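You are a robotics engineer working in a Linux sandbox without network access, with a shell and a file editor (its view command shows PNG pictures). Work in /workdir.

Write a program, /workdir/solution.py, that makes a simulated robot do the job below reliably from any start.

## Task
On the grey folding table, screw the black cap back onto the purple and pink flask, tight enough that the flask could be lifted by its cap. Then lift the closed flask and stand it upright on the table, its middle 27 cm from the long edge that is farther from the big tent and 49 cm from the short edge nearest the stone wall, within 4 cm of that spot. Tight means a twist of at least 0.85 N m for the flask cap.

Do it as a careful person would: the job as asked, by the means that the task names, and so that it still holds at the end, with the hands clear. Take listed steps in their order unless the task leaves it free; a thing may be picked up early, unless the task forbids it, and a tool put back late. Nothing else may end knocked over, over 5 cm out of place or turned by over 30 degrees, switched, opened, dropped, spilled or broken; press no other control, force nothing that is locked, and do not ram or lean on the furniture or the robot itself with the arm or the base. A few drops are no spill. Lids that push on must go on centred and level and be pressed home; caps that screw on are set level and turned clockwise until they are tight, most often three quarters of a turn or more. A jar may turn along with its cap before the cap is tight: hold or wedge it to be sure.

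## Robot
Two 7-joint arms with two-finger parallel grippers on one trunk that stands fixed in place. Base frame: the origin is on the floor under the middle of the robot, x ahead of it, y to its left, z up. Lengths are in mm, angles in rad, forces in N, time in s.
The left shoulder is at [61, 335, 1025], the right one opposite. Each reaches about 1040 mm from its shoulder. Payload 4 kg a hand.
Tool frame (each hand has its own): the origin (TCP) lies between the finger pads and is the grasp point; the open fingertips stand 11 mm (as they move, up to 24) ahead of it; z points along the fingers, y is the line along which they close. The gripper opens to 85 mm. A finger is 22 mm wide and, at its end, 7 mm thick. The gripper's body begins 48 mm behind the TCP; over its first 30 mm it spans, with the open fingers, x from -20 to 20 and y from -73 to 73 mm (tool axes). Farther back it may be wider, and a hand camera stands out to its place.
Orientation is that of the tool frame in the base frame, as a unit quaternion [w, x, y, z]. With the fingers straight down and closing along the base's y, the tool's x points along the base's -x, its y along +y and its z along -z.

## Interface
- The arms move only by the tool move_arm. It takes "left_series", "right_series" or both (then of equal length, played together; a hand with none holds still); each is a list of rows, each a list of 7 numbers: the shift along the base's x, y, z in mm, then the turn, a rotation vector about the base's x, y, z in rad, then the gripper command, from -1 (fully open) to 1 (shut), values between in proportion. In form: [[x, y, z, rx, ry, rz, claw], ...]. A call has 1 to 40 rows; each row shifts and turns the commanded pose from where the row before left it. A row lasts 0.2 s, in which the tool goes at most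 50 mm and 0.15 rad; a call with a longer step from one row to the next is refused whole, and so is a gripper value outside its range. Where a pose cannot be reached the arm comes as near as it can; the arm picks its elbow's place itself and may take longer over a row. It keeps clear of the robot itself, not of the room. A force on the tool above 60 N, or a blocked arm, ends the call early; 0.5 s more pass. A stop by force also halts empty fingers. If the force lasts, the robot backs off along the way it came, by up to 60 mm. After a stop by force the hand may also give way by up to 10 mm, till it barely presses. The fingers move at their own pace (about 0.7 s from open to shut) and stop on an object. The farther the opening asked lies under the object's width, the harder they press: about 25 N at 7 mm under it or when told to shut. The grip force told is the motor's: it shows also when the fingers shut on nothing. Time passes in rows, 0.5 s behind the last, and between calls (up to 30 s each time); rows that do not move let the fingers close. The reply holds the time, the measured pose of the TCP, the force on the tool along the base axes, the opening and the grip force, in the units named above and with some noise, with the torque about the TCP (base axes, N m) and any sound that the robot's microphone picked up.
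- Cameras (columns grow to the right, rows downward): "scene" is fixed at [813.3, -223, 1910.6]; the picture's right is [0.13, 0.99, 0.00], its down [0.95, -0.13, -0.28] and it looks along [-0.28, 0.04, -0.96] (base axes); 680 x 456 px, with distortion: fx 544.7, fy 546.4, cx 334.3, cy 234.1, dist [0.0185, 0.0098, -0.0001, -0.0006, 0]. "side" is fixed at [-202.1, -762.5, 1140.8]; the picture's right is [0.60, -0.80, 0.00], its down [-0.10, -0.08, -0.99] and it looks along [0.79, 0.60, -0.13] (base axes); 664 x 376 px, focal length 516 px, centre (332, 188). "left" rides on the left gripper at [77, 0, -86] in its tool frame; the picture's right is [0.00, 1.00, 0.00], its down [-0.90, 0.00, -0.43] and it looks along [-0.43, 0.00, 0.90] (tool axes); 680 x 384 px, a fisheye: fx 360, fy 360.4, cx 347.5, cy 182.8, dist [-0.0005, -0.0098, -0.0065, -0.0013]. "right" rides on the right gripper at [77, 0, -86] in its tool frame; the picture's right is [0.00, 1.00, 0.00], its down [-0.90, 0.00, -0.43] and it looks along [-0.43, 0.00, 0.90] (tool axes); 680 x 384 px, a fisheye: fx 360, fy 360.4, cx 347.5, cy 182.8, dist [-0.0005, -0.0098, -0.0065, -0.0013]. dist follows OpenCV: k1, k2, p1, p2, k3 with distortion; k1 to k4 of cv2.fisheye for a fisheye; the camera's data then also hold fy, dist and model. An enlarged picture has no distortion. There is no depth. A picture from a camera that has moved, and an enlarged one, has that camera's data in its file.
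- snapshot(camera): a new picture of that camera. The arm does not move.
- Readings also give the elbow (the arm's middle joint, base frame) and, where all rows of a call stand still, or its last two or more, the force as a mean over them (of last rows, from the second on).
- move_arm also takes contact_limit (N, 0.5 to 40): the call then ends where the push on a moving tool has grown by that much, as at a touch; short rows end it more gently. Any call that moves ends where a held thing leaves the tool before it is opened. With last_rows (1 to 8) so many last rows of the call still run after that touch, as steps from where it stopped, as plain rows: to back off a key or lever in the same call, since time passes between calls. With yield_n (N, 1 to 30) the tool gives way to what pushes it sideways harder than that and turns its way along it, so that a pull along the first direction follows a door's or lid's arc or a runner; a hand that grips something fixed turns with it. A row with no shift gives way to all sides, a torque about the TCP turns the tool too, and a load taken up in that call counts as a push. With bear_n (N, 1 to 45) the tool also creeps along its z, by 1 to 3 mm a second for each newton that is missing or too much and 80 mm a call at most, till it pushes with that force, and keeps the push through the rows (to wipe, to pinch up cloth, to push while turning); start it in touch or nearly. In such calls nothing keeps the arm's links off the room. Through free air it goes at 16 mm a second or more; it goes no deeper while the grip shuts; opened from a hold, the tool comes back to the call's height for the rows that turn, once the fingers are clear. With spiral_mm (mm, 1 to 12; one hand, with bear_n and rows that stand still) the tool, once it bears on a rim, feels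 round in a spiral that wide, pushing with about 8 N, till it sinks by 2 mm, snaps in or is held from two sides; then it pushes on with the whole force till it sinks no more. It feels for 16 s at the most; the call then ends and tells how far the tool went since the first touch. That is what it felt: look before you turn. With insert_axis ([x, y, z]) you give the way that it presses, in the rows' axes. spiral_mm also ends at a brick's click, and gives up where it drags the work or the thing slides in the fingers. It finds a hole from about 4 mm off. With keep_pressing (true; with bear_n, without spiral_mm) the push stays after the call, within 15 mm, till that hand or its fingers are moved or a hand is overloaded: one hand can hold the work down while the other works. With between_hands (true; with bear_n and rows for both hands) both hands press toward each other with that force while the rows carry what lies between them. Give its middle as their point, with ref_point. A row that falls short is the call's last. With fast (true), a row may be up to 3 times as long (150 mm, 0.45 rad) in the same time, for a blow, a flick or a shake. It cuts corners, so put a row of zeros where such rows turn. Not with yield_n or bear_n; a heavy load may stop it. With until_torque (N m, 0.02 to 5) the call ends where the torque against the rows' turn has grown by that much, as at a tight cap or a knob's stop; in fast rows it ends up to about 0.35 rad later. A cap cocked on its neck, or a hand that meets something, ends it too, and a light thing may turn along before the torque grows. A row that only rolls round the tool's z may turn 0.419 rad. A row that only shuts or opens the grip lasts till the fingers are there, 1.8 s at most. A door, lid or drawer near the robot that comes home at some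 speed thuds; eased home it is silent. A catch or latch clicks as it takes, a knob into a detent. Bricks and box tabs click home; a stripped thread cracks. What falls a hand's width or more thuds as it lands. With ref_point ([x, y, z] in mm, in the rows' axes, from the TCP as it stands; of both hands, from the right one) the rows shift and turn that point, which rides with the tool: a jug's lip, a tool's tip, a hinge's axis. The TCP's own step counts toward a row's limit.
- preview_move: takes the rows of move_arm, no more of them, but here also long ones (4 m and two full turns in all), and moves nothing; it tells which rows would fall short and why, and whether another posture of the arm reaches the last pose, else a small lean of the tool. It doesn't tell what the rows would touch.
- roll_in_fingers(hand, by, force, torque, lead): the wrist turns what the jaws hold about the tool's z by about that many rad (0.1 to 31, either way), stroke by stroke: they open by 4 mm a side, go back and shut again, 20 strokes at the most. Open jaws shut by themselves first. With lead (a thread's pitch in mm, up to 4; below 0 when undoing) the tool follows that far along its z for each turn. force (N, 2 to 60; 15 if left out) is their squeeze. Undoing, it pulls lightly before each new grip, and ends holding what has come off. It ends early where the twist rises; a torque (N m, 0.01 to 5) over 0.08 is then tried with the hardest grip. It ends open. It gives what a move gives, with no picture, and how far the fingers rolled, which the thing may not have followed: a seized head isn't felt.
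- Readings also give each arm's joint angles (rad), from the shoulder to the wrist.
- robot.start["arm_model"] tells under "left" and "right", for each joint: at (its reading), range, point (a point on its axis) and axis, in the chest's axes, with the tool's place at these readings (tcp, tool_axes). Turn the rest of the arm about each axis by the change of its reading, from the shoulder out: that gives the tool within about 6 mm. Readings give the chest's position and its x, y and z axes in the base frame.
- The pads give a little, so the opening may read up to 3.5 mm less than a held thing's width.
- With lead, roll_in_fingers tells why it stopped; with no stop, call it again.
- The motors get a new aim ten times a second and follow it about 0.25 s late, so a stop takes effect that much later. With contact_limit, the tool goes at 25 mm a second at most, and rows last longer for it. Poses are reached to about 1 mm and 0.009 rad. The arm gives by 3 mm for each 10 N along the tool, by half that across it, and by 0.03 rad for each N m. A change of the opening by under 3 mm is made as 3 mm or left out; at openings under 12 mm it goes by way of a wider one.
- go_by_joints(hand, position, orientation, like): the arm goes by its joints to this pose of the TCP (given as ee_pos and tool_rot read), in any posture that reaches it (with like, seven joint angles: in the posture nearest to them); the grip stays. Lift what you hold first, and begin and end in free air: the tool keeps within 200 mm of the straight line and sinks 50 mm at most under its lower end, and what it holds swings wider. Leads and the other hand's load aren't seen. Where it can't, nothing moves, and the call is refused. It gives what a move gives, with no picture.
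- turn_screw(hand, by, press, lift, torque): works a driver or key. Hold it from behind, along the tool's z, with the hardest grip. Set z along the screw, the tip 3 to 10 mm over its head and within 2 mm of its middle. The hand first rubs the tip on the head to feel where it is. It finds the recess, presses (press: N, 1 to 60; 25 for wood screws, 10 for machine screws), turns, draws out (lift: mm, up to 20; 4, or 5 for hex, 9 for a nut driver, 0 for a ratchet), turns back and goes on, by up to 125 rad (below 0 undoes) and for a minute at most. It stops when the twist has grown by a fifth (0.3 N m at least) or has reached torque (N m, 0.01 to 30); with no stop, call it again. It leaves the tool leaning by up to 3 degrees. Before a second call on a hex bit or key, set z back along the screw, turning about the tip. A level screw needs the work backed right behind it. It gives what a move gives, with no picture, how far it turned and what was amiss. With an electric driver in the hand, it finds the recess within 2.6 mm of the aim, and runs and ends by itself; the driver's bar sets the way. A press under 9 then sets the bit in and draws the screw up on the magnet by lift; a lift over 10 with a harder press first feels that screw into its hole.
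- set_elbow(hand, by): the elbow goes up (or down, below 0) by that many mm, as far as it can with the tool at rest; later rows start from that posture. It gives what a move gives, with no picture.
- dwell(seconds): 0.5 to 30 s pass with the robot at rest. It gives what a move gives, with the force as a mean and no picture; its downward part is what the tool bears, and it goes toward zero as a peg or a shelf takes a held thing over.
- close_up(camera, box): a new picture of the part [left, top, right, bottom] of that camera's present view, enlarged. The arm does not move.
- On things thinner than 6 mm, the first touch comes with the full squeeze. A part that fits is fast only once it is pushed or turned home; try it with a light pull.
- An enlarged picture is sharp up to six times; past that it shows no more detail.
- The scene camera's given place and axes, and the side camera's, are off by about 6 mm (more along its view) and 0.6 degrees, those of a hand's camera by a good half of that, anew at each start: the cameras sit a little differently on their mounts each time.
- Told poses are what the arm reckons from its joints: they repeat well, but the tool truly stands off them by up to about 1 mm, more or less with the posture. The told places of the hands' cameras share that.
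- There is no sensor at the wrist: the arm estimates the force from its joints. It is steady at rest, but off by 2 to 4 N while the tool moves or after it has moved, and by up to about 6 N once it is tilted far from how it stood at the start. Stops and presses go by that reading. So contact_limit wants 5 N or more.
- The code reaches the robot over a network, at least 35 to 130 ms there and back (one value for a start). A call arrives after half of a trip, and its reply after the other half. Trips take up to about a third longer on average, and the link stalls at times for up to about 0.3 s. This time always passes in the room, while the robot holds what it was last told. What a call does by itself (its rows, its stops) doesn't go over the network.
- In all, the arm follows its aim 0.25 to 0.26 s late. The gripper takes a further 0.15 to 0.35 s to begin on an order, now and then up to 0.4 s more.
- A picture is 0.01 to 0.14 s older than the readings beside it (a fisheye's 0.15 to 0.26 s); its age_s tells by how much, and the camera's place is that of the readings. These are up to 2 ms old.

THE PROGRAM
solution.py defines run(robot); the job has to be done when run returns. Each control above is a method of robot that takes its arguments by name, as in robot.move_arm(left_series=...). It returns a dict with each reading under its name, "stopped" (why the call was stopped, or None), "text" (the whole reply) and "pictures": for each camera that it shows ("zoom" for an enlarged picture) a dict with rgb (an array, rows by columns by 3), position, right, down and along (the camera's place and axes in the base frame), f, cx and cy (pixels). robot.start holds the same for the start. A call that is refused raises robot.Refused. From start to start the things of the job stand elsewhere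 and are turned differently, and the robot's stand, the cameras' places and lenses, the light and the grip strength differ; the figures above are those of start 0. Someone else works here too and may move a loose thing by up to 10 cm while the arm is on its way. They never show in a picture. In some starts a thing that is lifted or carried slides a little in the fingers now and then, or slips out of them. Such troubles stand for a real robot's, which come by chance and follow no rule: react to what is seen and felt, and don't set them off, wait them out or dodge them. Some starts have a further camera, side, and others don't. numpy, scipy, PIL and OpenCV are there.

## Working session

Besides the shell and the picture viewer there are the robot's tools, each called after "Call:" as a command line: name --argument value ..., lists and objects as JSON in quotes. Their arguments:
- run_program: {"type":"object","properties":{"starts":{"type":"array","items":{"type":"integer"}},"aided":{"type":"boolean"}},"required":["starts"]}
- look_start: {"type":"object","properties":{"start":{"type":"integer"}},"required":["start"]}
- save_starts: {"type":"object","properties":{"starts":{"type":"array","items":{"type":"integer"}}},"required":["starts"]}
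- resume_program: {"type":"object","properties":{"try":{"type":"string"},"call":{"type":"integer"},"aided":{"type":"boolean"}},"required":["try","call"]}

Start 0 reads:
clock: 0.0
left_ee_pos: [444.5, 117.6, 1083.1]
left_tool_rot: [0.0, 0.0, 1.0, 0.0]
left_force: [0.0, 0.0, 0.0]
left_moment: [0.0, 0.0, 0.0]
left_opening: 85.0
left_grasp_force: 0.1
left_joint angles: [0.192, 0.34, -0.454, 1.36, 0.148, 1.473, 2.505]
left_elbow: [197.1, 309.0, 1422.1]
right_ee_pos: [277.8, -599.4, 1110.9]
right_tool_rot: [0.001, 0.0, 1.0, -0.001]
right_force: [0.0, 0.0, 0.0]
right_moment: [0.0, 0.0, 0.0]
right_opening: 85.0
right_grasp_force: 0.0
right_joint angles: [-0.977, 0.08, -0.091, 1.567, 0.007, 1.492, -2.255]
right_elbow: [74.1, -361.1, 1444.1]
chest position: [-0.1, 0.2, 1024.8]
chest axes: [[1.0, 0.0, 0.0], [0.0, 1.0, 0.0], [0.0, 0.0, 1.0]]
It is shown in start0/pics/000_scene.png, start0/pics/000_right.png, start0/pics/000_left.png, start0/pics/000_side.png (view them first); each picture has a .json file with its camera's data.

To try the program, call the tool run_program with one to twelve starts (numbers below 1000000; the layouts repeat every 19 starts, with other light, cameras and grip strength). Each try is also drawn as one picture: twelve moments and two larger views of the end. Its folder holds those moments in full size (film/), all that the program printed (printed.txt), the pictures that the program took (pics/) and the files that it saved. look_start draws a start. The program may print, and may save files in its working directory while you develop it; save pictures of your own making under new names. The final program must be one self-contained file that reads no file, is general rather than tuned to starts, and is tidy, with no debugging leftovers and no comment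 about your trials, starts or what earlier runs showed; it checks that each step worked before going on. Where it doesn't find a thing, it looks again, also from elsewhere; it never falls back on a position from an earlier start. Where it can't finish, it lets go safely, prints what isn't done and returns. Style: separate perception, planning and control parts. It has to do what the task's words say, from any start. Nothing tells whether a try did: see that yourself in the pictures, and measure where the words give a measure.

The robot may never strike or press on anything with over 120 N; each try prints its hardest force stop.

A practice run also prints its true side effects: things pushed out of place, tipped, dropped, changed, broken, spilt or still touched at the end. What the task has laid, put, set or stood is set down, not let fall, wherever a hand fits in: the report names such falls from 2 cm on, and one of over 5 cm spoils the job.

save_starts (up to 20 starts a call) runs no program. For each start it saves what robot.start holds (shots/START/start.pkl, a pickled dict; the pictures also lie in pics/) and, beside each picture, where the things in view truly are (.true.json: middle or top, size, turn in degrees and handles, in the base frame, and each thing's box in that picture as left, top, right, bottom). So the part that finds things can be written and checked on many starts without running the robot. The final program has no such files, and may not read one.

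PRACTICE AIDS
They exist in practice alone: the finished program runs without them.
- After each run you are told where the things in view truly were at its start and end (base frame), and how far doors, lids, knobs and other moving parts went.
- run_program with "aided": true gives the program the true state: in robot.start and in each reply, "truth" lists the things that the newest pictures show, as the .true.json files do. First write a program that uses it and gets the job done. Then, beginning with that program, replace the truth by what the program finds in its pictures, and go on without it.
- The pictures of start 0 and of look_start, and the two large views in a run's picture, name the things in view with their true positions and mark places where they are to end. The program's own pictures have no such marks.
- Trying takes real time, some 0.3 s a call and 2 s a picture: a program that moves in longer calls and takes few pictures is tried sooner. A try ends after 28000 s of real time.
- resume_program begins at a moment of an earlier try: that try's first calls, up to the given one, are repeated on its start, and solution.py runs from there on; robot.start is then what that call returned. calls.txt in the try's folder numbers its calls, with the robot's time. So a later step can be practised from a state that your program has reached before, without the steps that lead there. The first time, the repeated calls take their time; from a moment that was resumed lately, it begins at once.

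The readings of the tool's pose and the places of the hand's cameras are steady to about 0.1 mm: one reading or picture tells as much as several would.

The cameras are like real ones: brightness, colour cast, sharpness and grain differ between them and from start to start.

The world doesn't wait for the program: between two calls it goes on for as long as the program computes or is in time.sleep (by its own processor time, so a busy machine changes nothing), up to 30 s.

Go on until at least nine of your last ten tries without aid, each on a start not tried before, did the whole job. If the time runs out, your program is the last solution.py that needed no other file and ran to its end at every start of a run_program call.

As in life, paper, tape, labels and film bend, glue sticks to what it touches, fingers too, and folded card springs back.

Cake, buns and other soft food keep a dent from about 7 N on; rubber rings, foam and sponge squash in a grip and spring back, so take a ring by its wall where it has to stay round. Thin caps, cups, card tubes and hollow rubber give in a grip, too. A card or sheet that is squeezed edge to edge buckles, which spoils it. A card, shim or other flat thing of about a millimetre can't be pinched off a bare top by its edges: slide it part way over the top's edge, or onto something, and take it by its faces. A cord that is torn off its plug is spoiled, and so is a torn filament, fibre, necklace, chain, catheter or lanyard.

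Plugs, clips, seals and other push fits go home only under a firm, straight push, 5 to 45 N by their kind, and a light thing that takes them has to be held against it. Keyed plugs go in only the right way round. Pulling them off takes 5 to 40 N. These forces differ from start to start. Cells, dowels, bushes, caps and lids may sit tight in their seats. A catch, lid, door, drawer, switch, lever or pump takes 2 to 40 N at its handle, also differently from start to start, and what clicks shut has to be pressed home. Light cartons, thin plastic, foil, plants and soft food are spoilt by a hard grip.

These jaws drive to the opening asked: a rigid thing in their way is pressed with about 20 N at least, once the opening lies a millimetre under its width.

```bash
cd /workdir; ls -laR . | head -60; nproc; free -g; python3 -c "import cv2, numpy, scipy; print(cv2.__version__, numpy.__version__, scipy.__version__)"; pip list 2>/dev/null | head -80
```

```text
.:
total 16
drwxr-xr-x  4 agent agent 4096 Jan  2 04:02 .
drwxr-xr-x 22 root  root  4096 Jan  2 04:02 ..
drwxr-xr-x  2 agent agent 4096 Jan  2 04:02 pics
drwxr-xr-x  3 agent agent 4096 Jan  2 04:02 start0

./pics:
total 8
drwxr-xr-x 2 agent agent 4096 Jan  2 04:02 .
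drwxr-xr-x 4 agent agent 4096 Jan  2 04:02 ..

./start0:
total 12
drwxr-xr-x 3 agent agent 4096 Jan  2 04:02 .
drwxr-xr-x 4 agent agent 4096 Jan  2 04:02 ..
drwxr-xr-x 2 agent agent 4096 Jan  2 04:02 pics

./start0/pics:
total 1572
drwxr-xr-x 2 agent agent   4096 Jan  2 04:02 .
drwxr-xr-x 3 agent agent   4096 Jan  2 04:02 ..
-rw-r--r-- 1 agent agent    273 Jan  1  1970 000_left.json
-rw-r--r-- 1 agent agent 368962 Jan  1  1970 000_left.png
-rw-r--r-- 1 agent agent    274 Jan  1  1970 000_right.json
-rw-r--r-- 1 agent agent 320272 Jan  1  1970 000_right.png
-rw-r--r-- 1 agent agent    275 Jan  1  1970 000_scene.json
-rw-r--r-- 1 agent agent 463706 Jan  1  1970 000_scene.png
-rw-r--r-- 1 agent agent    198 Jan  1  1970 000_side.json
-rw-r--r-- 1 agent agent 420544 Jan  1  1970 000_side.png
2
               total        used        free      shared  buff/cache   available
Mem:               3           0           3           0           0           3
Swap:              0           0           0
4.12.0 2.3.5 1.16.1
```

View /workdir/start0/pics/000_scene.png

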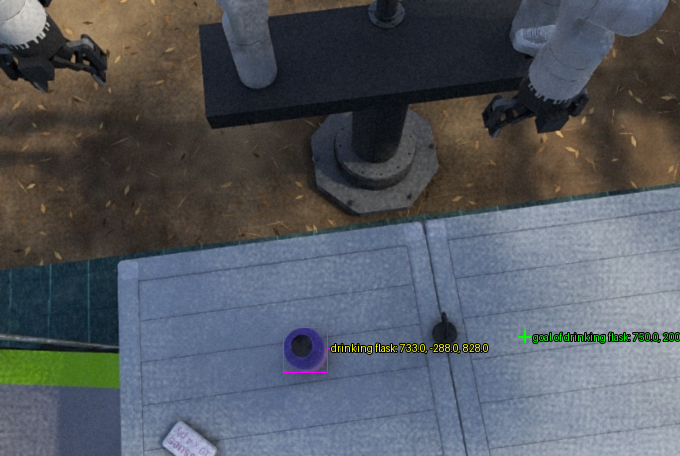

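View /workdir/start0/pics/000_side.png

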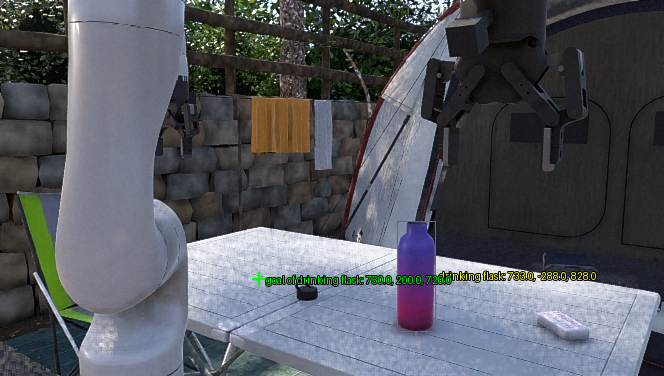

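View /workdir/start0/pics/000_left.png

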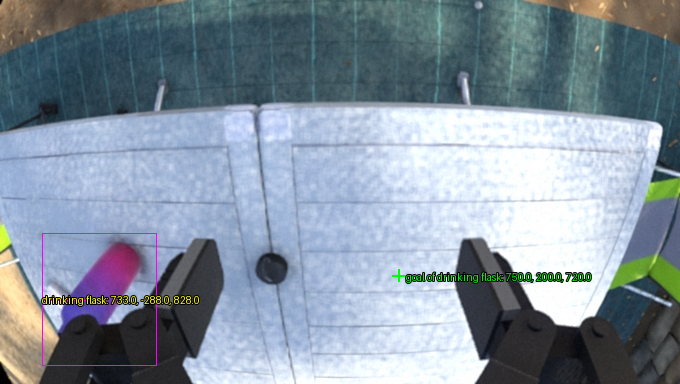

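View /workdir/start0/pics/000_right.png

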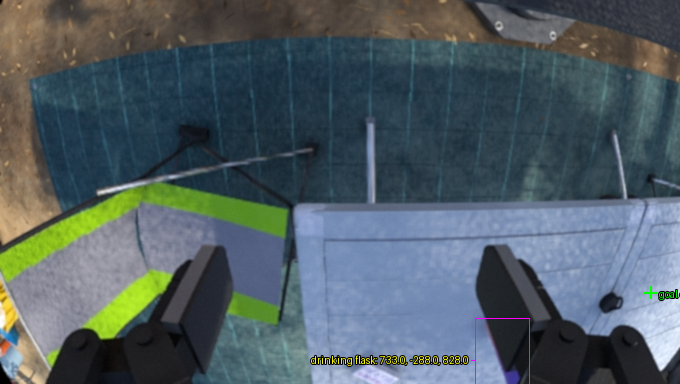

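Call:
save_starts --starts '[0,1,2,3,4,5,6,7,8,9,10,11,12,13,14,15,16,17,18,19]'

```text
shots/0: start.pkl, pics/000_scene.true.json, pics/000_right.true.json, pics/000_left.true.json, pics/000_side.true.json
shots/1: start.pkl, pics/000_scene.true.json, pics/000_right.true.json, pics/000_left.true.json, pics/000_side.true.json
shots/2: start.pkl, pics/000_scene.true.json, pics/000_right.true.json, pics/000_left.true.json, pics/000_side.true.json
shots/3: start.pkl, pics/000_scene.true.json, pics/000_right.true.json, pics/000_left.true.json, pics/000_side.true.json
shots/4: start.pkl, pics/000_scene.true.json, pics/000_right.true.json, pics/000_left.true.json, pics/000_side.true.json
shots/5: start.pkl, pics/000_scene.true.json, pics/000_right.true.json, pics/000_left.true.json, pics/000_side.true.json
shots/6: start.pkl, pics/000_scene.true.json, pics/000_right.true.json, pics/000_left.true.json, pics/000_side.true.json
shots/7: start.pkl, pics/000_scene.true.json, pics/000_right.true.json, pics/000_left.true.json, pics/000_side.true.json
shots/8: start.pkl, pics/000_scene.true.json, pics/000_right.true.json, pics/000_left.true.json, pics/000_side.true.json
shots/9: start.pkl, pics/000_scene.true.json, pics/000_right.true.json, pics/000_left.true.json, pics/000_side.true.json
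shots/10: start.pkl, pics/000_scene.true.json, pics/000_right.true.json, pics/000_left.true.json, pics/000_side.true.json
shots/11: start.pkl, pics/000_scene.true.json, pics/000_right.true.json, pics/000_left.true.json, pics/000_side.true.json
shots/12: start.pkl, pics/000_scene.true.json, pics/000_right.true.json, pics/000_left.true.json, pics/000_side.true.json
shots/13: start.pkl, pics/000_scene.true.json, pics/000_right.true.json, pics/000_left.true.json, pics/000_side.true.json
shots/14: start.pkl, pics/000_scene.true.json, pics/000_right.true.json, pics/000_left.true.json, pics/000_side.true.json
shots/15: start.pkl, pics/000_scene.true.json, pics/000_right.true.json, pics/000_left.true.json, pics/000_side.true.json
shots/16: start.pkl, pics/000_scene.true.json, pics/000_right.true.json, pics/000_left.true.json, pics/000_side.true.json
shots/17: start.pkl, pics/000_scene.true.json, pics/000_right.true.json, pics/000_left.true.json, pics/000_side.true.json
shots/18: start.pkl, pics/000_scene.true.json, pics/000_right.true.json, pics/000_left.true.json, pics/000_side.true.json
shots/19: start.pkl, pics/000_scene.true.json, pics/000_right.true.json, pics/000_left.true.json, pics/000_side.true.json
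```

```bash
cd /workdir; cat start0/pics/*.json; ls -R shots | head -40
```

```text
{"position": [367.9, 117.7, 1169.0], "right": [-0.0004, 1.0, -0.0015], "down": [0.9026, 0.001, 0.4304], "along": [0.4304, -0.0012, -0.9026], "f": 360.0, "cx": 347.5, "cy": 182.8, "fy": 360.4, "dist": [-0.0005, -0.0098, -0.0065, -0.0013], "model": "fisheye", "age_s": 0.186}{"position": [201.9, -597.9, 1196.5], "right": [-0.0003, 1.0, -0.0024], "down": [0.9024, 0.0014, 0.4309], "along": [0.4309, -0.002, -0.9024], "f": 360.0, "cx": 347.5, "cy": 182.8, "fy": 360.4, "dist": [-0.0005, -0.0098, -0.0065, -0.0013], "model": "fisheye", "age_s": 0.164}{"position": [813.3, -223.0, 1910.6], "right": [0.1349, 0.9909, 0.0], "down": [0.9511, -0.1295, -0.2804], "along": [-0.2779, 0.0378, -0.9599], "f": 544.7, "cx": 334.3, "cy": 234.1, "fy": 546.4, "dist": [0.0185, 0.0098, -0.0001, -0.0006, 0], "model": "radial", "age_s": 0.016}{"position": [-202.1, -762.5, 1140.8], "right": [0.6001, -0.7999, 0.0], "down": [-0.1038, -0.0779, -0.9915], "along": [0.7931, 0.5951, -0.1297], "f": 516.5, "cx": 332.0, "cy": 188.0, "age_s": 0.023}shots:
0
1
10
11
12
13
14
15
16
17
18
19
2
3
4
5
6
7
8
9

shots/0:
pics
start.pkl

shots/0/pics:
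000_left.json
000_left.png
000_left.true.json
000_right.json
000_right.png
000_right.true.json
000_scene.json
000_scene.png
000_scene.true.json
000_side.json
000_side.png
000_side.true.json
```

```bash
cd /workdir; cat shots/0/pics/*.true.json; python3 -c "
import pickle,numpy as np
d=pickle.load(open('shots/0/start.pkl','rb'))
def show(d,ind=0):
    for k,v in d.items():
        if isinstance(v,dict): print(' '*ind+str(k)); show(v,ind+2)
        elif isinstance(v,np.ndarray) and v.size>20: print(' '*ind+str(k),v.shape,v.dtype)
        else: print(' '*ind+str(k),repr(v))
show(d)
"
```

```text
{"time_s": 0.0, "things": [{"name": "drinking flask", "centre": [733.0, -288.0, 828.0], "size": [76.0, 74.0, 217.0], "yaw": 122.0, "tilt": 0, "foot_top_z": [720.0, 937.0], "box": [42, 233, 156, 365]}, {"name": "grey folding table", "top": [877.0, 1.0, 720.0], "size": [720.0, 1280.0], "yaw": -180.0}]}{"time_s": 0.0, "things": [{"name": "drinking flask", "centre": [733.0, -288.0, 828.0], "size": [76.0, 74.0, 217.0], "yaw": 122.0, "tilt": 0, "foot_top_z": [720.0, 937.0], "box": [475, 318, 529, 400]}, {"name": "grey folding table", "top": [877.0, 1.0, 720.0], "size": [720.0, 1280.0], "yaw": -180.0}]}{"time_s": 0.0, "things": [{"name": "drinking flask", "centre": [733.0, -288.0, 828.0], "size": [76.0, 74.0, 217.0], "yaw": 122.0, "tilt": 0, "foot_top_z": [720.0, 937.0], "box": [283, 327, 327, 372]}, {"name": "grey folding table", "top": [877.0, 1.0, 720.0], "size": [720.0, 1280.0], "yaw": -180.0}]}{"time_s": 0.0, "things": [{"name": "drinking flask", "centre": [733.0, -288.0, 828.0], "size": [76.0, 74.0, 217.0], "yaw": 122.0, "tilt": 0, "foot_top_z": [720.0, 937.0], "box": [397, 221, 435, 331]}, {"name": "grey folding table", "top": [877.0, 1.0, 720.0], "size": [720.0, 1280.0], "yaw": -180.0}]}stopped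 None
text 'clock: 0.0\nleft_ee_pos: [444.5, 117.6, 1083.1]\nleft_tool_rot: [0.0, 0.0, 1.0, 0.0]\nleft_force: [0.0, 0.0, 0.0]\nleft_moment: [0.0, 0.0, 0.0]\nleft_opening: 85.0\nleft_grasp_force: 0.1\nleft_joint angles: [0.192, 0.34, -0.454, 1.36, 0.148, 1.473, 2.505]\nleft_elbow: [197.1, 309.0, 1422.1]\nright_ee_pos: [277.8, -599.4, 1110.9]\nright_tool_rot: [0.001, 0.0, 1.0, -0.001]\nright_force: [0.0, 0.0, 0.0]\nright_moment: [0.0, 0.0, 0.0]\nright_opening: 85.0\nright_grasp_force: 0.0\nright_joint angles: [-0.977, 0.08, -0.091, 1.567, 0.007, 1.492, -2.255]\nright_elbow: [74.1, -361.1, 1444.1]\nchest position: [-0.1, 0.2, 1024.8]\nchest axes: [[1.0, 0.0, 0.0], [0.0, 1.0, 0.0], [0.0, 0.0, 1.0]]'
clock 0.0
left_ee_pos [444.5, 117.6, 1083.1]
left_tool_rot [0.0, 0.0, 1.0, 0.0]
left_force [0.0, 0.0, 0.0]
left_moment [0.0, 0.0, 0.0]
left_opening 85.0
left_grasp_force 0.1
left_joint angles [0.192, 0.34, -0.454, 1.36, 0.148, 1.473, 2.505]
left_elbow [197.1, 309.0, 1422.1]
right_ee_pos [277.8, -599.4, 1110.9]
right_tool_rot [0.001, 0.0, 1.0, -0.001]
right_force [0.0, 0.0, 0.0]
right_moment [0.0, 0.0, 0.0]
right_opening 85.0
right_grasp_force 0.0
right_joint angles [-0.977, 0.08, -0.091, 1.567, 0.007, 1.492, -2.255]
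right_elbow [74.1, -361.1, 1444.1]
chest position [-0.1, 0.2, 1024.8]
chest axes [[1.0, 0.0, 0.0], [0.0, 1.0, 0.0], [0.0, 0.0, 1.0]]
pictures
  scene
    position array([ 813.3, -223. , 1910.6])
    right array([0.1349, 0.9909, 0.    ])
    down array([ 0.9511, -0.1295, -0.2804])
    along array([-0.2779,  0.0378, -0.9599])
    f 544.7
    cx 334.3
    cy 234.1
    fy 546.4
    dist array([ 0.0185,  0.0098, -0.0001, -0.0006,  0.    ])
    model 'radial'
    age_s 0.016
    rgb (456, 680, 3) uint8
  right
    position array([ 201.9, -597.9, 1196.5])
    right array([-3.0e-04,  1.0e+00, -2.4e-03])
    down array([0.9024, 0.0014, 0.4309])
    along array([ 0.4309, -0.002 , -0.9024])
    f 360.0
    cx 347.5
    cy 182.8
    fy 360.4
    dist array([-0.0005, -0.0098, -0.0065, -0.0013])
    model 'fisheye'
    age_s 0.164
    rgb (384, 680, 3) uint8
  left
    position array([ 367.9,  117.7, 1169. ])
    right array([-4.0e-04,  1.0e+00, -1.5e-03])
    down array([0.9026, 0.001 , 0.4304])
    along array([ 0.4304, -0.0012, -0.9026])
    f 360.0
    cx 347.5
    cy 182.8
    fy 360.4
    dist array([-0.0005, -0.0098, -0.0065, -0.0013])
    model 'fisheye'
    age_s 0.186
    rgb (384, 680, 3) uint8
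  side
    position array([-202.1, -762.5, 1140.8])
    right array([ 0.6001, -0.7999,  0.    ])
    down array([-0.1038, -0.0779, -0.9915])
    along array([ 0.7931,  0.5951, -0.1297])
    f 516.5
    cx 332.0
    cy 188.0
    age_s 0.023
    rgb (376, 664, 3) uint8
arm_model
  left
    at [0.19251, 0.34104, -0.45379, 1.36014, 0.14818, 1.47306, 2.5042]
    range [[-3.05433, 3.05433], [-2.19911, 2.19911], [-3.05433, 3.05433], [0.03491, 2.53073], [-3.05433, 3.05433], [-2.04204, 2.04204], [-3.05433, 3.05433]]
    point [[60.0, 330.0, -128.4], [61.0, 335.3, 0.0], [131.3, 328.1, 198.3], [196.7, 309.5, 397.5], [359.7, 180.8, 378.2], [444.3, 117.9, 368.0], [444.3, 117.7, 200.5]]
    axis [[0.0, 0.0, -1.0], [0.1914, 0.9815, 0.0], [0.3283, -0.064, 0.9424], [0.5776, 0.8031, -0.1466], [0.7996, -0.5927, -0.0968], [0.5955, 0.8033, 0.0003], [0.0008, -0.0002, -1.0]]
    slides [False, False, False, False, False, False, False]
    tcp [444.4, 117.7, 58.5]
    tool_axes [[-1.0, 0.0005, -0.0008], [0.0005, 1.0, -0.0002], [0.0008, -0.0002, -1.0]]
  right
    at [-0.97808, 0.08029, -0.09041, 1.56713, 0.00681, 1.49295, -2.25479]
    range [[-3.05433, 3.05433], [-2.19911, 2.19911], [-3.05433, 3.05433], [0.03491, 2.53073], [-3.05433, 3.05433], [-2.04204, 2.04204], [-3.05433, 3.05433]]
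    point [[60.0, -330.0, -128.4], [55.5, -333.0, 0.0], [59.7, -350.6, 209.7], [74.0, -360.5, 419.5], [210.2, -517.6, 403.6], [277.1, -599.4, 395.6], [277.4, -599.5, 228.1]]
    axis [[0.0, 0.0, 1.0], [0.8294, 0.5586, 0.0], [-0.0448, 0.0665, -0.9968], [0.7757, 0.631, 0.0072], [-0.6296, 0.7732, 0.0761], [0.7754, 0.6314, 0.0005], [-0.0013, 0.0009, 1.0]]
    slides [False, False, False, False, False, False, False]
    tcp [277.6, -599.6, 86.1]
    tool_axes [[-1.0, 0.0006, -0.0013], [0.0006, 1.0, -0.0009], [0.0013, -0.0009, -1.0]]
```

```bash
cd /workdir; mkdir -p dev; cat > dev/sheet.py <<'E'
import pickle,numpy as np,cv2,sys
def sheet(cam,ids,name,cols=3,s=0.8):
    ims=[]
    for i in ids:
        d=pickle.load(open(f'shots/{i}/start.pkl','rb'))
        if cam in d['pictures']:
            im=d['pictures'][cam]['rgb'][:,:,::-1].copy()
        else: continue
        im=cv2.resize(im,None,fx=s,fy=s,interpolation=cv2.INTER_AREA)
        cv2.putText(im,str(i),(5,25),0,0.9,(0,255,255),2)
        ims.append(im)
    h=max(i.shape[0] for i in ims);w=max(i.shape[1] for i in ims)
    rows=-(-len(ims)//cols)
    out=np.zeros((rows*h,cols*w,3),np.uint8)
    for k,im in enumerate(ims):
        out[k//cols*h:k//cols*h+im.shape[0],k%cols*w:k%cols*w+im.shape[1]]=im
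    cv2.imwrite(name,out)
if __name__=='__main__':
    sheet('scene',range(1,10),'dev/scene_a.png')
    sheet('scene',range(10,20),'dev/scene_b.png')
    sheet('side',range(0,20),'dev/side_a.png')
    sheet('left',range(1,20),'dev/left_a.png',4,0.6)
    sheet('right',range(1,20),'dev/right_a.png',4,0.6)
E
python3 dev/sheet.py
```

```text
(no output)
```

View /workdir/dev/scene_a.png

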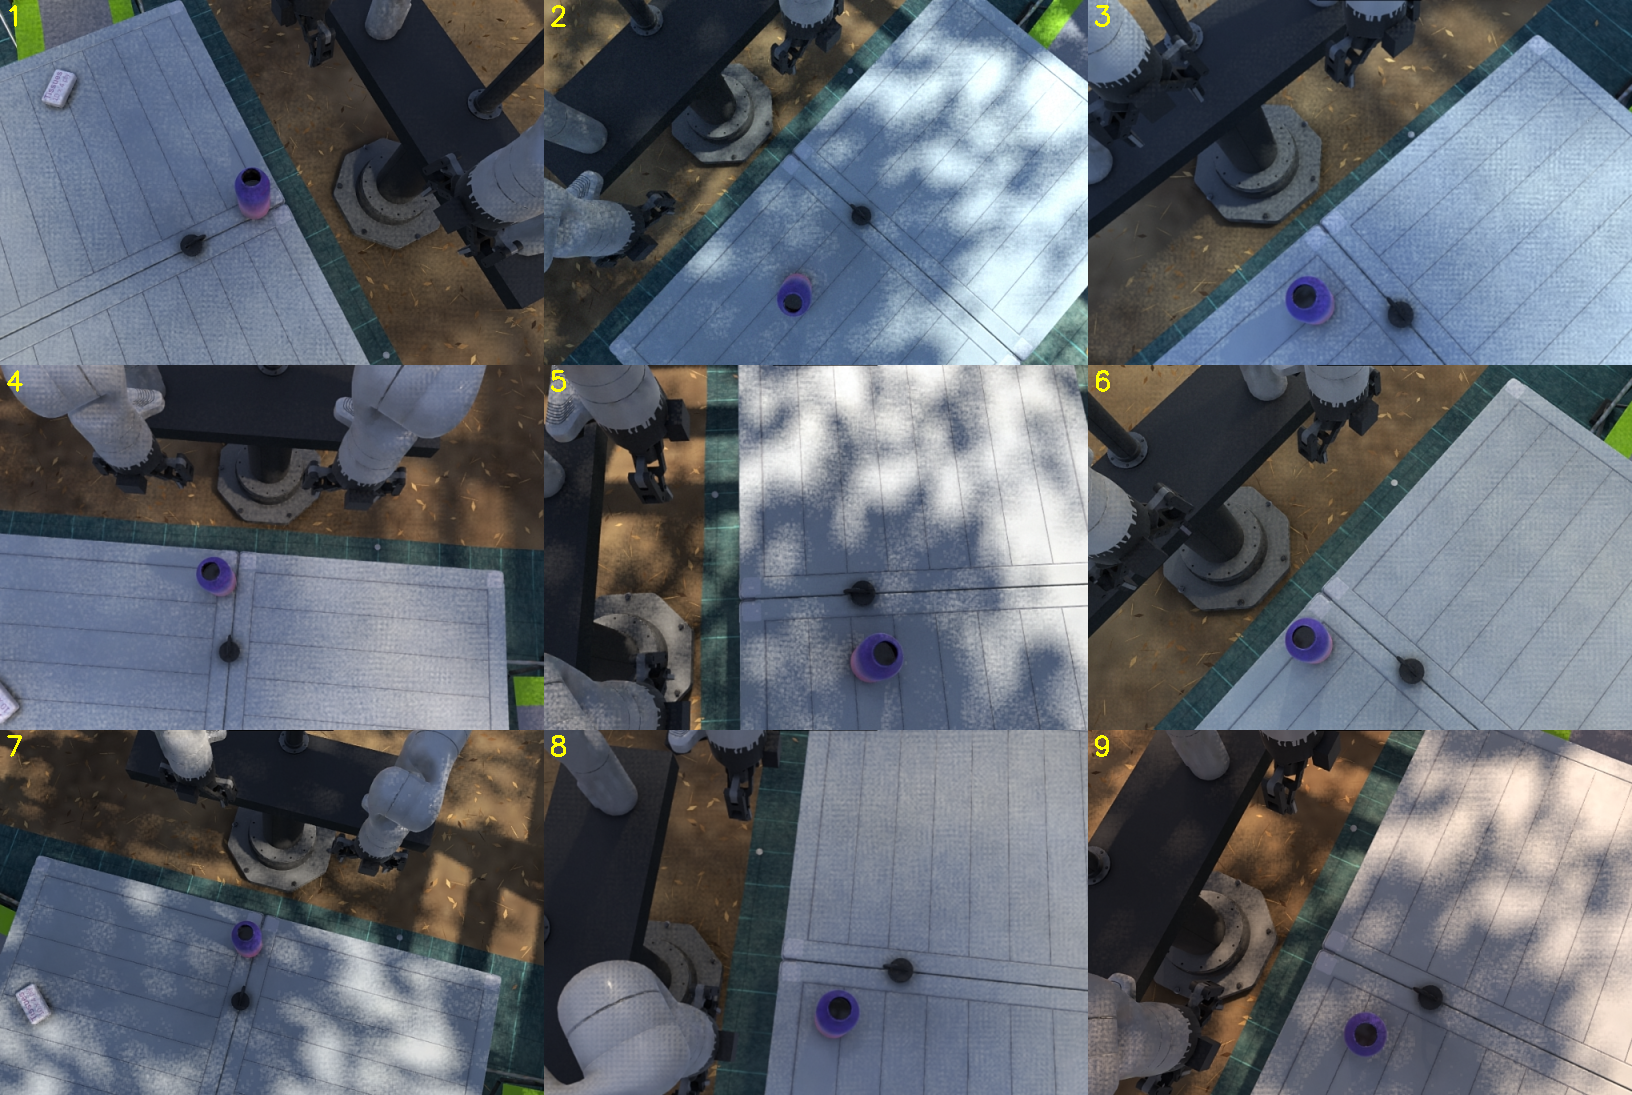

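View /workdir/dev/scene_b.png

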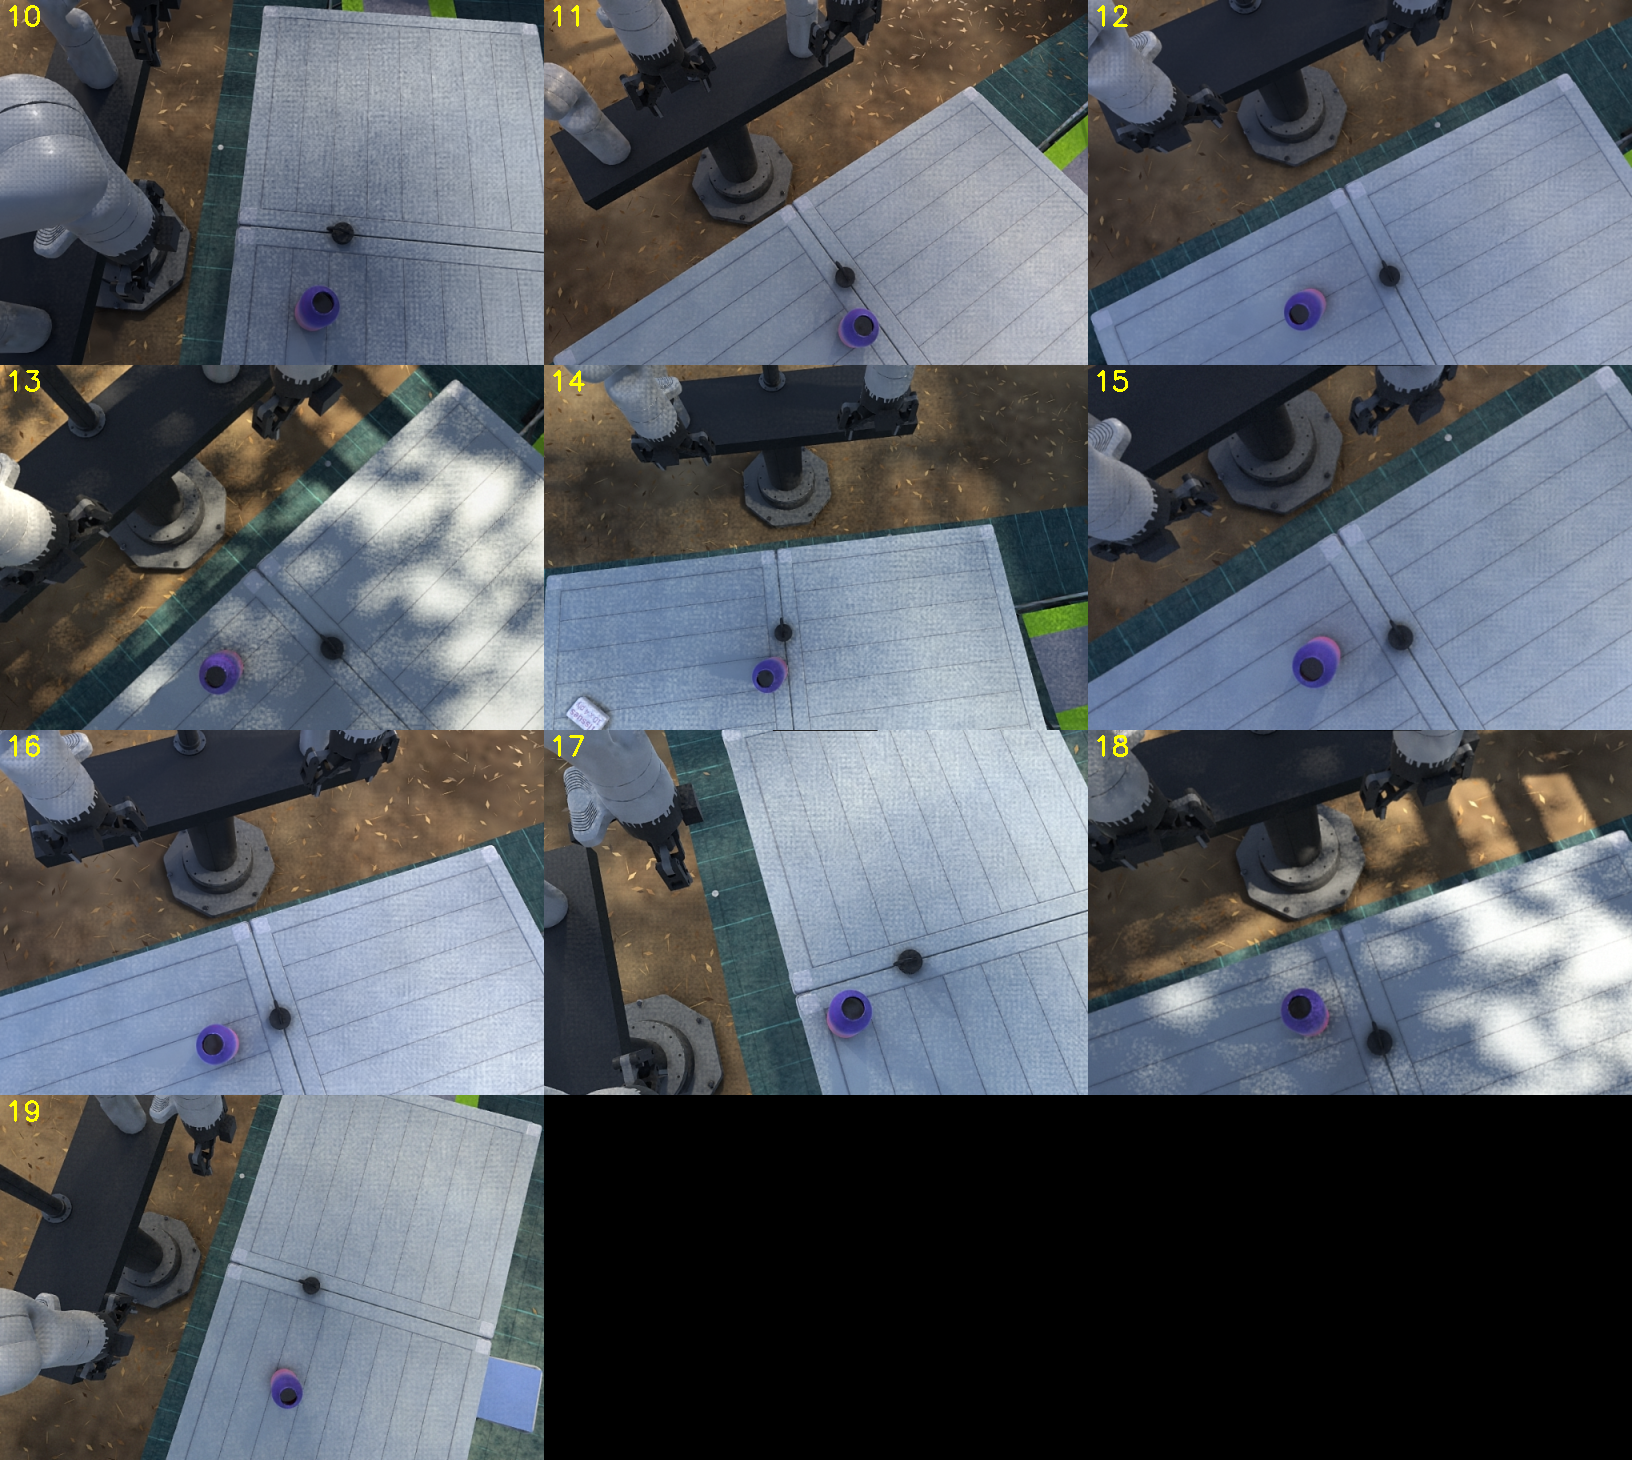

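```bash
cd /workdir; python3 -c "
import pickle,json,glob,numpy as np
for i in range(20):
    d=pickle.load(open(f'shots/{i}/start.pkl','rb'))
    th={}
    for f in glob.glob(f'shots/{i}/pics/*.true.json'):
        for t in json.load(open(f))['things']: th[t['name']]=t
    print(i,list(d['pictures']),d['left_ee_pos'],d['right_ee_pos'],d['chest position'],d['pictures']['scene']['position'])
    for t in th.values(): print('    ',{k:v for k,v in t.items() if k!='box'})
"
```

```text
0 ['scene', 'right', 'left', 'side'] [444.5, 117.6, 1083.1] [277.8, -599.4, 1110.9] [-0.1, 0.2, 1024.8] [ 813.3 -223.  1910.6]
     {'name': 'drinking flask', 'centre': [733.0, -288.0, 828.0], 'size': [76.0, 74.0, 217.0], 'yaw': 122.0, 'tilt': 0, 'foot_top_z': [720.0, 937.0]}
     {'name': 'grey folding table', 'top': [877.0, 1.0, 720.0], 'size': [720.0, 1280.0], 'yaw': -180.0}
1 ['scene', 'right', 'left', 'side'] [402.5, 220.9, 1159.6] [433.1, -155.3, 1116.5] [0.1, 0.1, 1024.8] [ 685.4  232.8 1744.1]
     {'name': 'drinking flask', 'centre': [600.0, -26.0, 828.0], 'size': [76.0, 74.0, 217.0], 'yaw': -139.0, 'tilt': 0, 'foot_top_z': [720.0, 937.0]}
     {'name': 'grey folding table', 'top': [927.0, 1.0, 720.0], 'size': [720.0, 1280.0], 'yaw': 180.0}
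2 ['scene', 'right', 'left', 'side'] [446.5, 108.8, 1113.9] [449.2, -306.1, 1068.6] [-0.0, -0.1, 1024.7] [ 659.3 -120.2 1770.2]
     {'name': 'drinking flask', 'centre': [732.0, -251.0, 828.0], 'size': [76.0, 74.0, 217.0], 'yaw': -48.0, 'tilt': 0, 'foot_top_z': [720.0, 937.0]}
     {'name': 'grey folding table', 'top': [877.0, 1.0, 720.0], 'size': [720.0, 1280.0], 'yaw': 180.0}
3 ['scene', 'right', 'left', 'side'] [443.4, 121.5, 1127.5] [347.9, -143.2, 1173.0] [0.1, -0.1, 1024.8] [ 705.6 -134.4 1735.1]
     {'name': 'drinking flask', 'centre': [603.0, -163.0, 828.0], 'size': [76.0, 74.0, 217.0], 'yaw': -167.0, 'tilt': 0, 'foot_top_z': [720.0, 937.0]}
     {'name': 'grey folding table', 'top': [877.0, -49.0, 720.0], 'size': [720.0, 1280.0], 'yaw': 180.0}
4 ['scene', 'right', 'left', 'side'] [436.1, 148.3, 1127.3] [425.3, -174.8, 1095.5] [-0.0, 0.2, 1024.6] [ 652.    32.3 1759.5]
     {'name': 'drinking flask', 'centre': [558.0, -87.0, 828.0], 'size': [76.0, 74.0, 217.0], 'yaw': 127.0, 'tilt': 0, 'foot_top_z': [720.0, 937.0]}
     {'name': 'grey folding table', 'top': [877.0, -49.0, 720.0], 'size': [720.0, 1280.0], 'yaw': 180.0}
5 ['scene', 'right', 'left', 'side'] [431.7, 160.0, 1125.4] [430.4, -162.6, 1085.1] [-0.1, -0.0, 1024.7] [ 609.9 -148.4 1729.3]
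     {'name': 'drinking flask', 'centre': [734.0, -88.0, 828.0], 'size': [76.0, 74.0, 217.0], 'yaw': 114.0, 'tilt': 0, 'foot_top_z': [720.0, 937.0]}
     {'name': 'grey folding table', 'top': [877.0, 51.0, 720.0], 'size': [720.0, 1280.0], 'yaw': 180.0}
6 ['scene', 'right', 'left', 'side'] [405.7, 215.3, 1094.9] [366.3, -85.6, 1166.1] [-0.0, 0.1, 1024.7] [ 651.8  -31.  1763.9]
     {'name': 'drinking flask', 'centre': [545.0, -42.0, 828.0], 'size': [76.0, 74.0, 217.0], 'yaw': -26.0, 'tilt': 0, 'foot_top_z': [720.0, 937.0]}
     {'name': 'grey folding table', 'top': [877.0, 51.0, 720.0], 'size': [720.0, 1280.0], 'yaw': 180.0}
7 ['scene', 'right', 'left', 'side'] [390.4, 243.0, 1115.7] [359.9, -109.3, 1176.0] [0.1, -0.0, 1024.8] [ 732.8  127.  2108.9]
     {'name': 'drinking flask', 'centre': [572.0, 29.0, 828.0], 'size': [76.0, 74.0, 217.0], 'yaw': -20.0, 'tilt': 0, 'foot_top_z': [720.0, 937.0]}
     {'name': 'grey folding table', 'top': [877.0, 51.0, 720.0], 'size': [720.0, 1280.0], 'yaw': 180.0}
8 ['scene', 'right', 'left', 'side'] [421.8, 183.6, 1094.3] [415.7, -196.8, 1073.1] [0.0, 0.1, 1024.7] [ 555.2 -203.8 1748. ]
     {'name': 'drinking flask', 'centre': [598.0, -114.0, 828.0], 'size': [76.0, 74.0, 217.0], 'yaw': 95.0, 'tilt': 0, 'foot_top_z': [720.0, 937.0]}
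     {'name': 'grey folding table', 'top': [877.0, 1.0, 720.0], 'size': [720.0, 1280.0], 'yaw': 180.0}
9 ['scene', 'right', 'left', 'side'] [411.1, 205.6, 1146.1] [427.3, -168.8, 1081.2] [0.1, 0.0, 1024.7] [ 620.1  -59.9 1768.3]
     {'name': 'drinking flask', 'centre': [636.0, -73.0, 828.0], 'size': [76.0, 74.0, 217.0], 'yaw': 124.0, 'tilt': 0, 'foot_top_z': [720.0, 937.0]}
     {'name': 'grey folding table', 'top': [877.0, 51.0, 720.0], 'size': [720.0, 1280.0], 'yaw': 180.0}
10 ['scene', 'right', 'left', 'side'] [352.4, 131.6, 1157.0] [405.3, -216.8, 1148.7] [0.1, 0.1, 1024.7] [ 578.7 -326.6 1722.7]
     {'name': 'drinking flask', 'centre': [667.0, -239.0, 828.0], 'size': [76.0, 74.0, 217.0], 'yaw': -98.0, 'tilt': 0, 'foot_top_z': [720.0, 937.0]}
     {'name': 'grey folding table', 'top': [877.0, -49.0, 720.0], 'size': [720.0, 1280.0], 'yaw': 180.0}
11 ['scene', 'right', 'left', 'side'] [418.0, 191.2, 1148.9] [356.8, -120.0, 1173.6] [-0.0, -0.2, 1024.9] [ 823.3 -162.5 1754.2]
     {'name': 'drinking flask', 'centre': [845.0, -59.0, 828.0], 'size': [76.0, 74.0, 217.0], 'yaw': -116.0, 'tilt': 0, 'foot_top_z': [720.0, 937.0]}
     {'name': 'grey folding table', 'top': [877.0, 1.0, 720.0], 'size': [720.0, 1280.0], 'yaw': 180.0}
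12 ['scene', 'right', 'left', 'side'] [421.8, 183.7, 1111.8] [412.2, -204.3, 1133.2] [-0.1, 0.0, 1024.8] [ 723.9  -66.8 1773.4]
     {'name': 'drinking flask', 'centre': [751.0, -203.0, 828.0], 'size': [76.0, 74.0, 217.0], 'yaw': -76.0, 'tilt': 0, 'foot_top_z': [720.0, 937.0]}
     {'name': 'grey folding table', 'top': [927.0, 1.0, 720.0], 'size': [720.0, 1280.0], 'yaw': -180.0}
13 ['scene', 'right', 'left', 'side'] [405.1, 217.8, 1169.9] [347.7, -142.5, 1175.4] [0.0, -0.1, 1024.8] [ 598.4  -20.7 1788.7]
     {'name': 'drinking flask', 'centre': [597.0, -151.0, 828.0], 'size': [76.0, 74.0, 217.0], 'yaw': 170.0, 'tilt': 0, 'foot_top_z': [720.0, 937.0]}
     {'name': 'grey folding table', 'top': [877.0, 51.0, 720.0], 'size': [720.0, 1280.0], 'yaw': 180.0}
14 ['scene', 'right', 'left', 'side'] [414.7, 198.6, 1142.2] [416.9, -194.2, 1103.2] [-0.1, -0.0, 1024.8] [ 813.5   19.4 1789.6]
     {'name': 'drinking flask', 'centre': [881.0, -87.0, 828.0], 'size': [76.0, 74.0, 217.0], 'yaw': 112.0, 'tilt': 0, 'foot_top_z': [720.0, 937.0]}
     {'name': 'grey folding table', 'top': [927.0, -49.0, 720.0], 'size': [720.0, 1280.0], 'yaw': 180.0}
15 ['scene', 'right', 'left', 'side'] [433.9, 153.0, 1083.9] [421.1, -184.4, 1117.5] [0.2, -0.1, 1024.8] [ 638.4  -32.  1751.7]
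     {'name': 'drinking flask', 'centre': [678.0, -155.0, 828.0], 'size': [76.0, 74.0, 217.0], 'yaw': 79.0, 'tilt': 0, 'foot_top_z': [720.0, 937.0]}
     {'name': 'grey folding table', 'top': [877.0, 1.0, 720.0], 'size': [720.0, 1280.0], 'yaw': -180.0}
16 ['scene', 'right', 'left', 'side'] [417.1, 193.9, 1142.4] [414.1, -199.6, 1140.8] [-0.0, -0.2, 1024.8] [ 772.1  -63.6 1739.1]
     {'name': 'drinking flask', 'centre': [743.0, -144.0, 828.0], 'size': [76.0, 74.0, 217.0], 'yaw': -141.0, 'tilt': 0, 'foot_top_z': [720.0, 937.0]}
     {'name': 'grey folding table', 'top': [877.0, 1.0, 720.0], 'size': [720.0, 1280.0], 'yaw': 180.0}
17 ['scene', 'right', 'left', 'side'] [422.3, 181.4, 1140.2] [345.2, -147.8, 1160.8] [-0.1, -0.2, 1025.0] [ 521.7 -143.8 1762.9]
     {'name': 'drinking flask', 'centre': [613.0, -75.0, 828.0], 'size': [76.0, 74.0, 217.0], 'yaw': -114.0, 'tilt': 0, 'foot_top_z': [720.0, 937.0]}
     {'name': 'grey folding table', 'top': [927.0, 1.0, 720.0], 'size': [720.0, 1280.0], 'yaw': 180.0}
18 ['scene', 'right', 'left', 'side'] [439.8, 132.8, 1122.7] [414.2, -199.5, 1154.2] [0.1, 0.2, 1024.8] [ 740.2  -61.1 1744.4]
     {'name': 'drinking flask', 'centre': [636.0, -115.0, 828.0], 'size': [76.0, 74.0, 217.0], 'yaw': -2.0, 'tilt': 0, 'foot_top_z': [720.0, 937.0]}
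     {'name': 'grey folding table', 'top': [877.0, 1.0, 720.0], 'size': [720.0, 1280.0], 'yaw': 180.0}
19 ['scene', 'right', 'left', 'side'] [430.0, 162.4, 1072.8] [390.5, -243.7, 1111.3] [-0.0, -0.1, 1024.7] [ 647.6 -157.3 1782.9]
     {'name': 'drinking flask', 'centre': [733.0, -288.0, 828.0], 'size': [76.0, 74.0, 217.0], 'yaw': 122.0, 'tilt': 0, 'foot_top_z': [720.0, 937.0]}
     {'name': 'grey folding table', 'top': [877.0, 1.0, 720.0], 'size': [720.0, 1280.0], 'yaw': 180.0}
```

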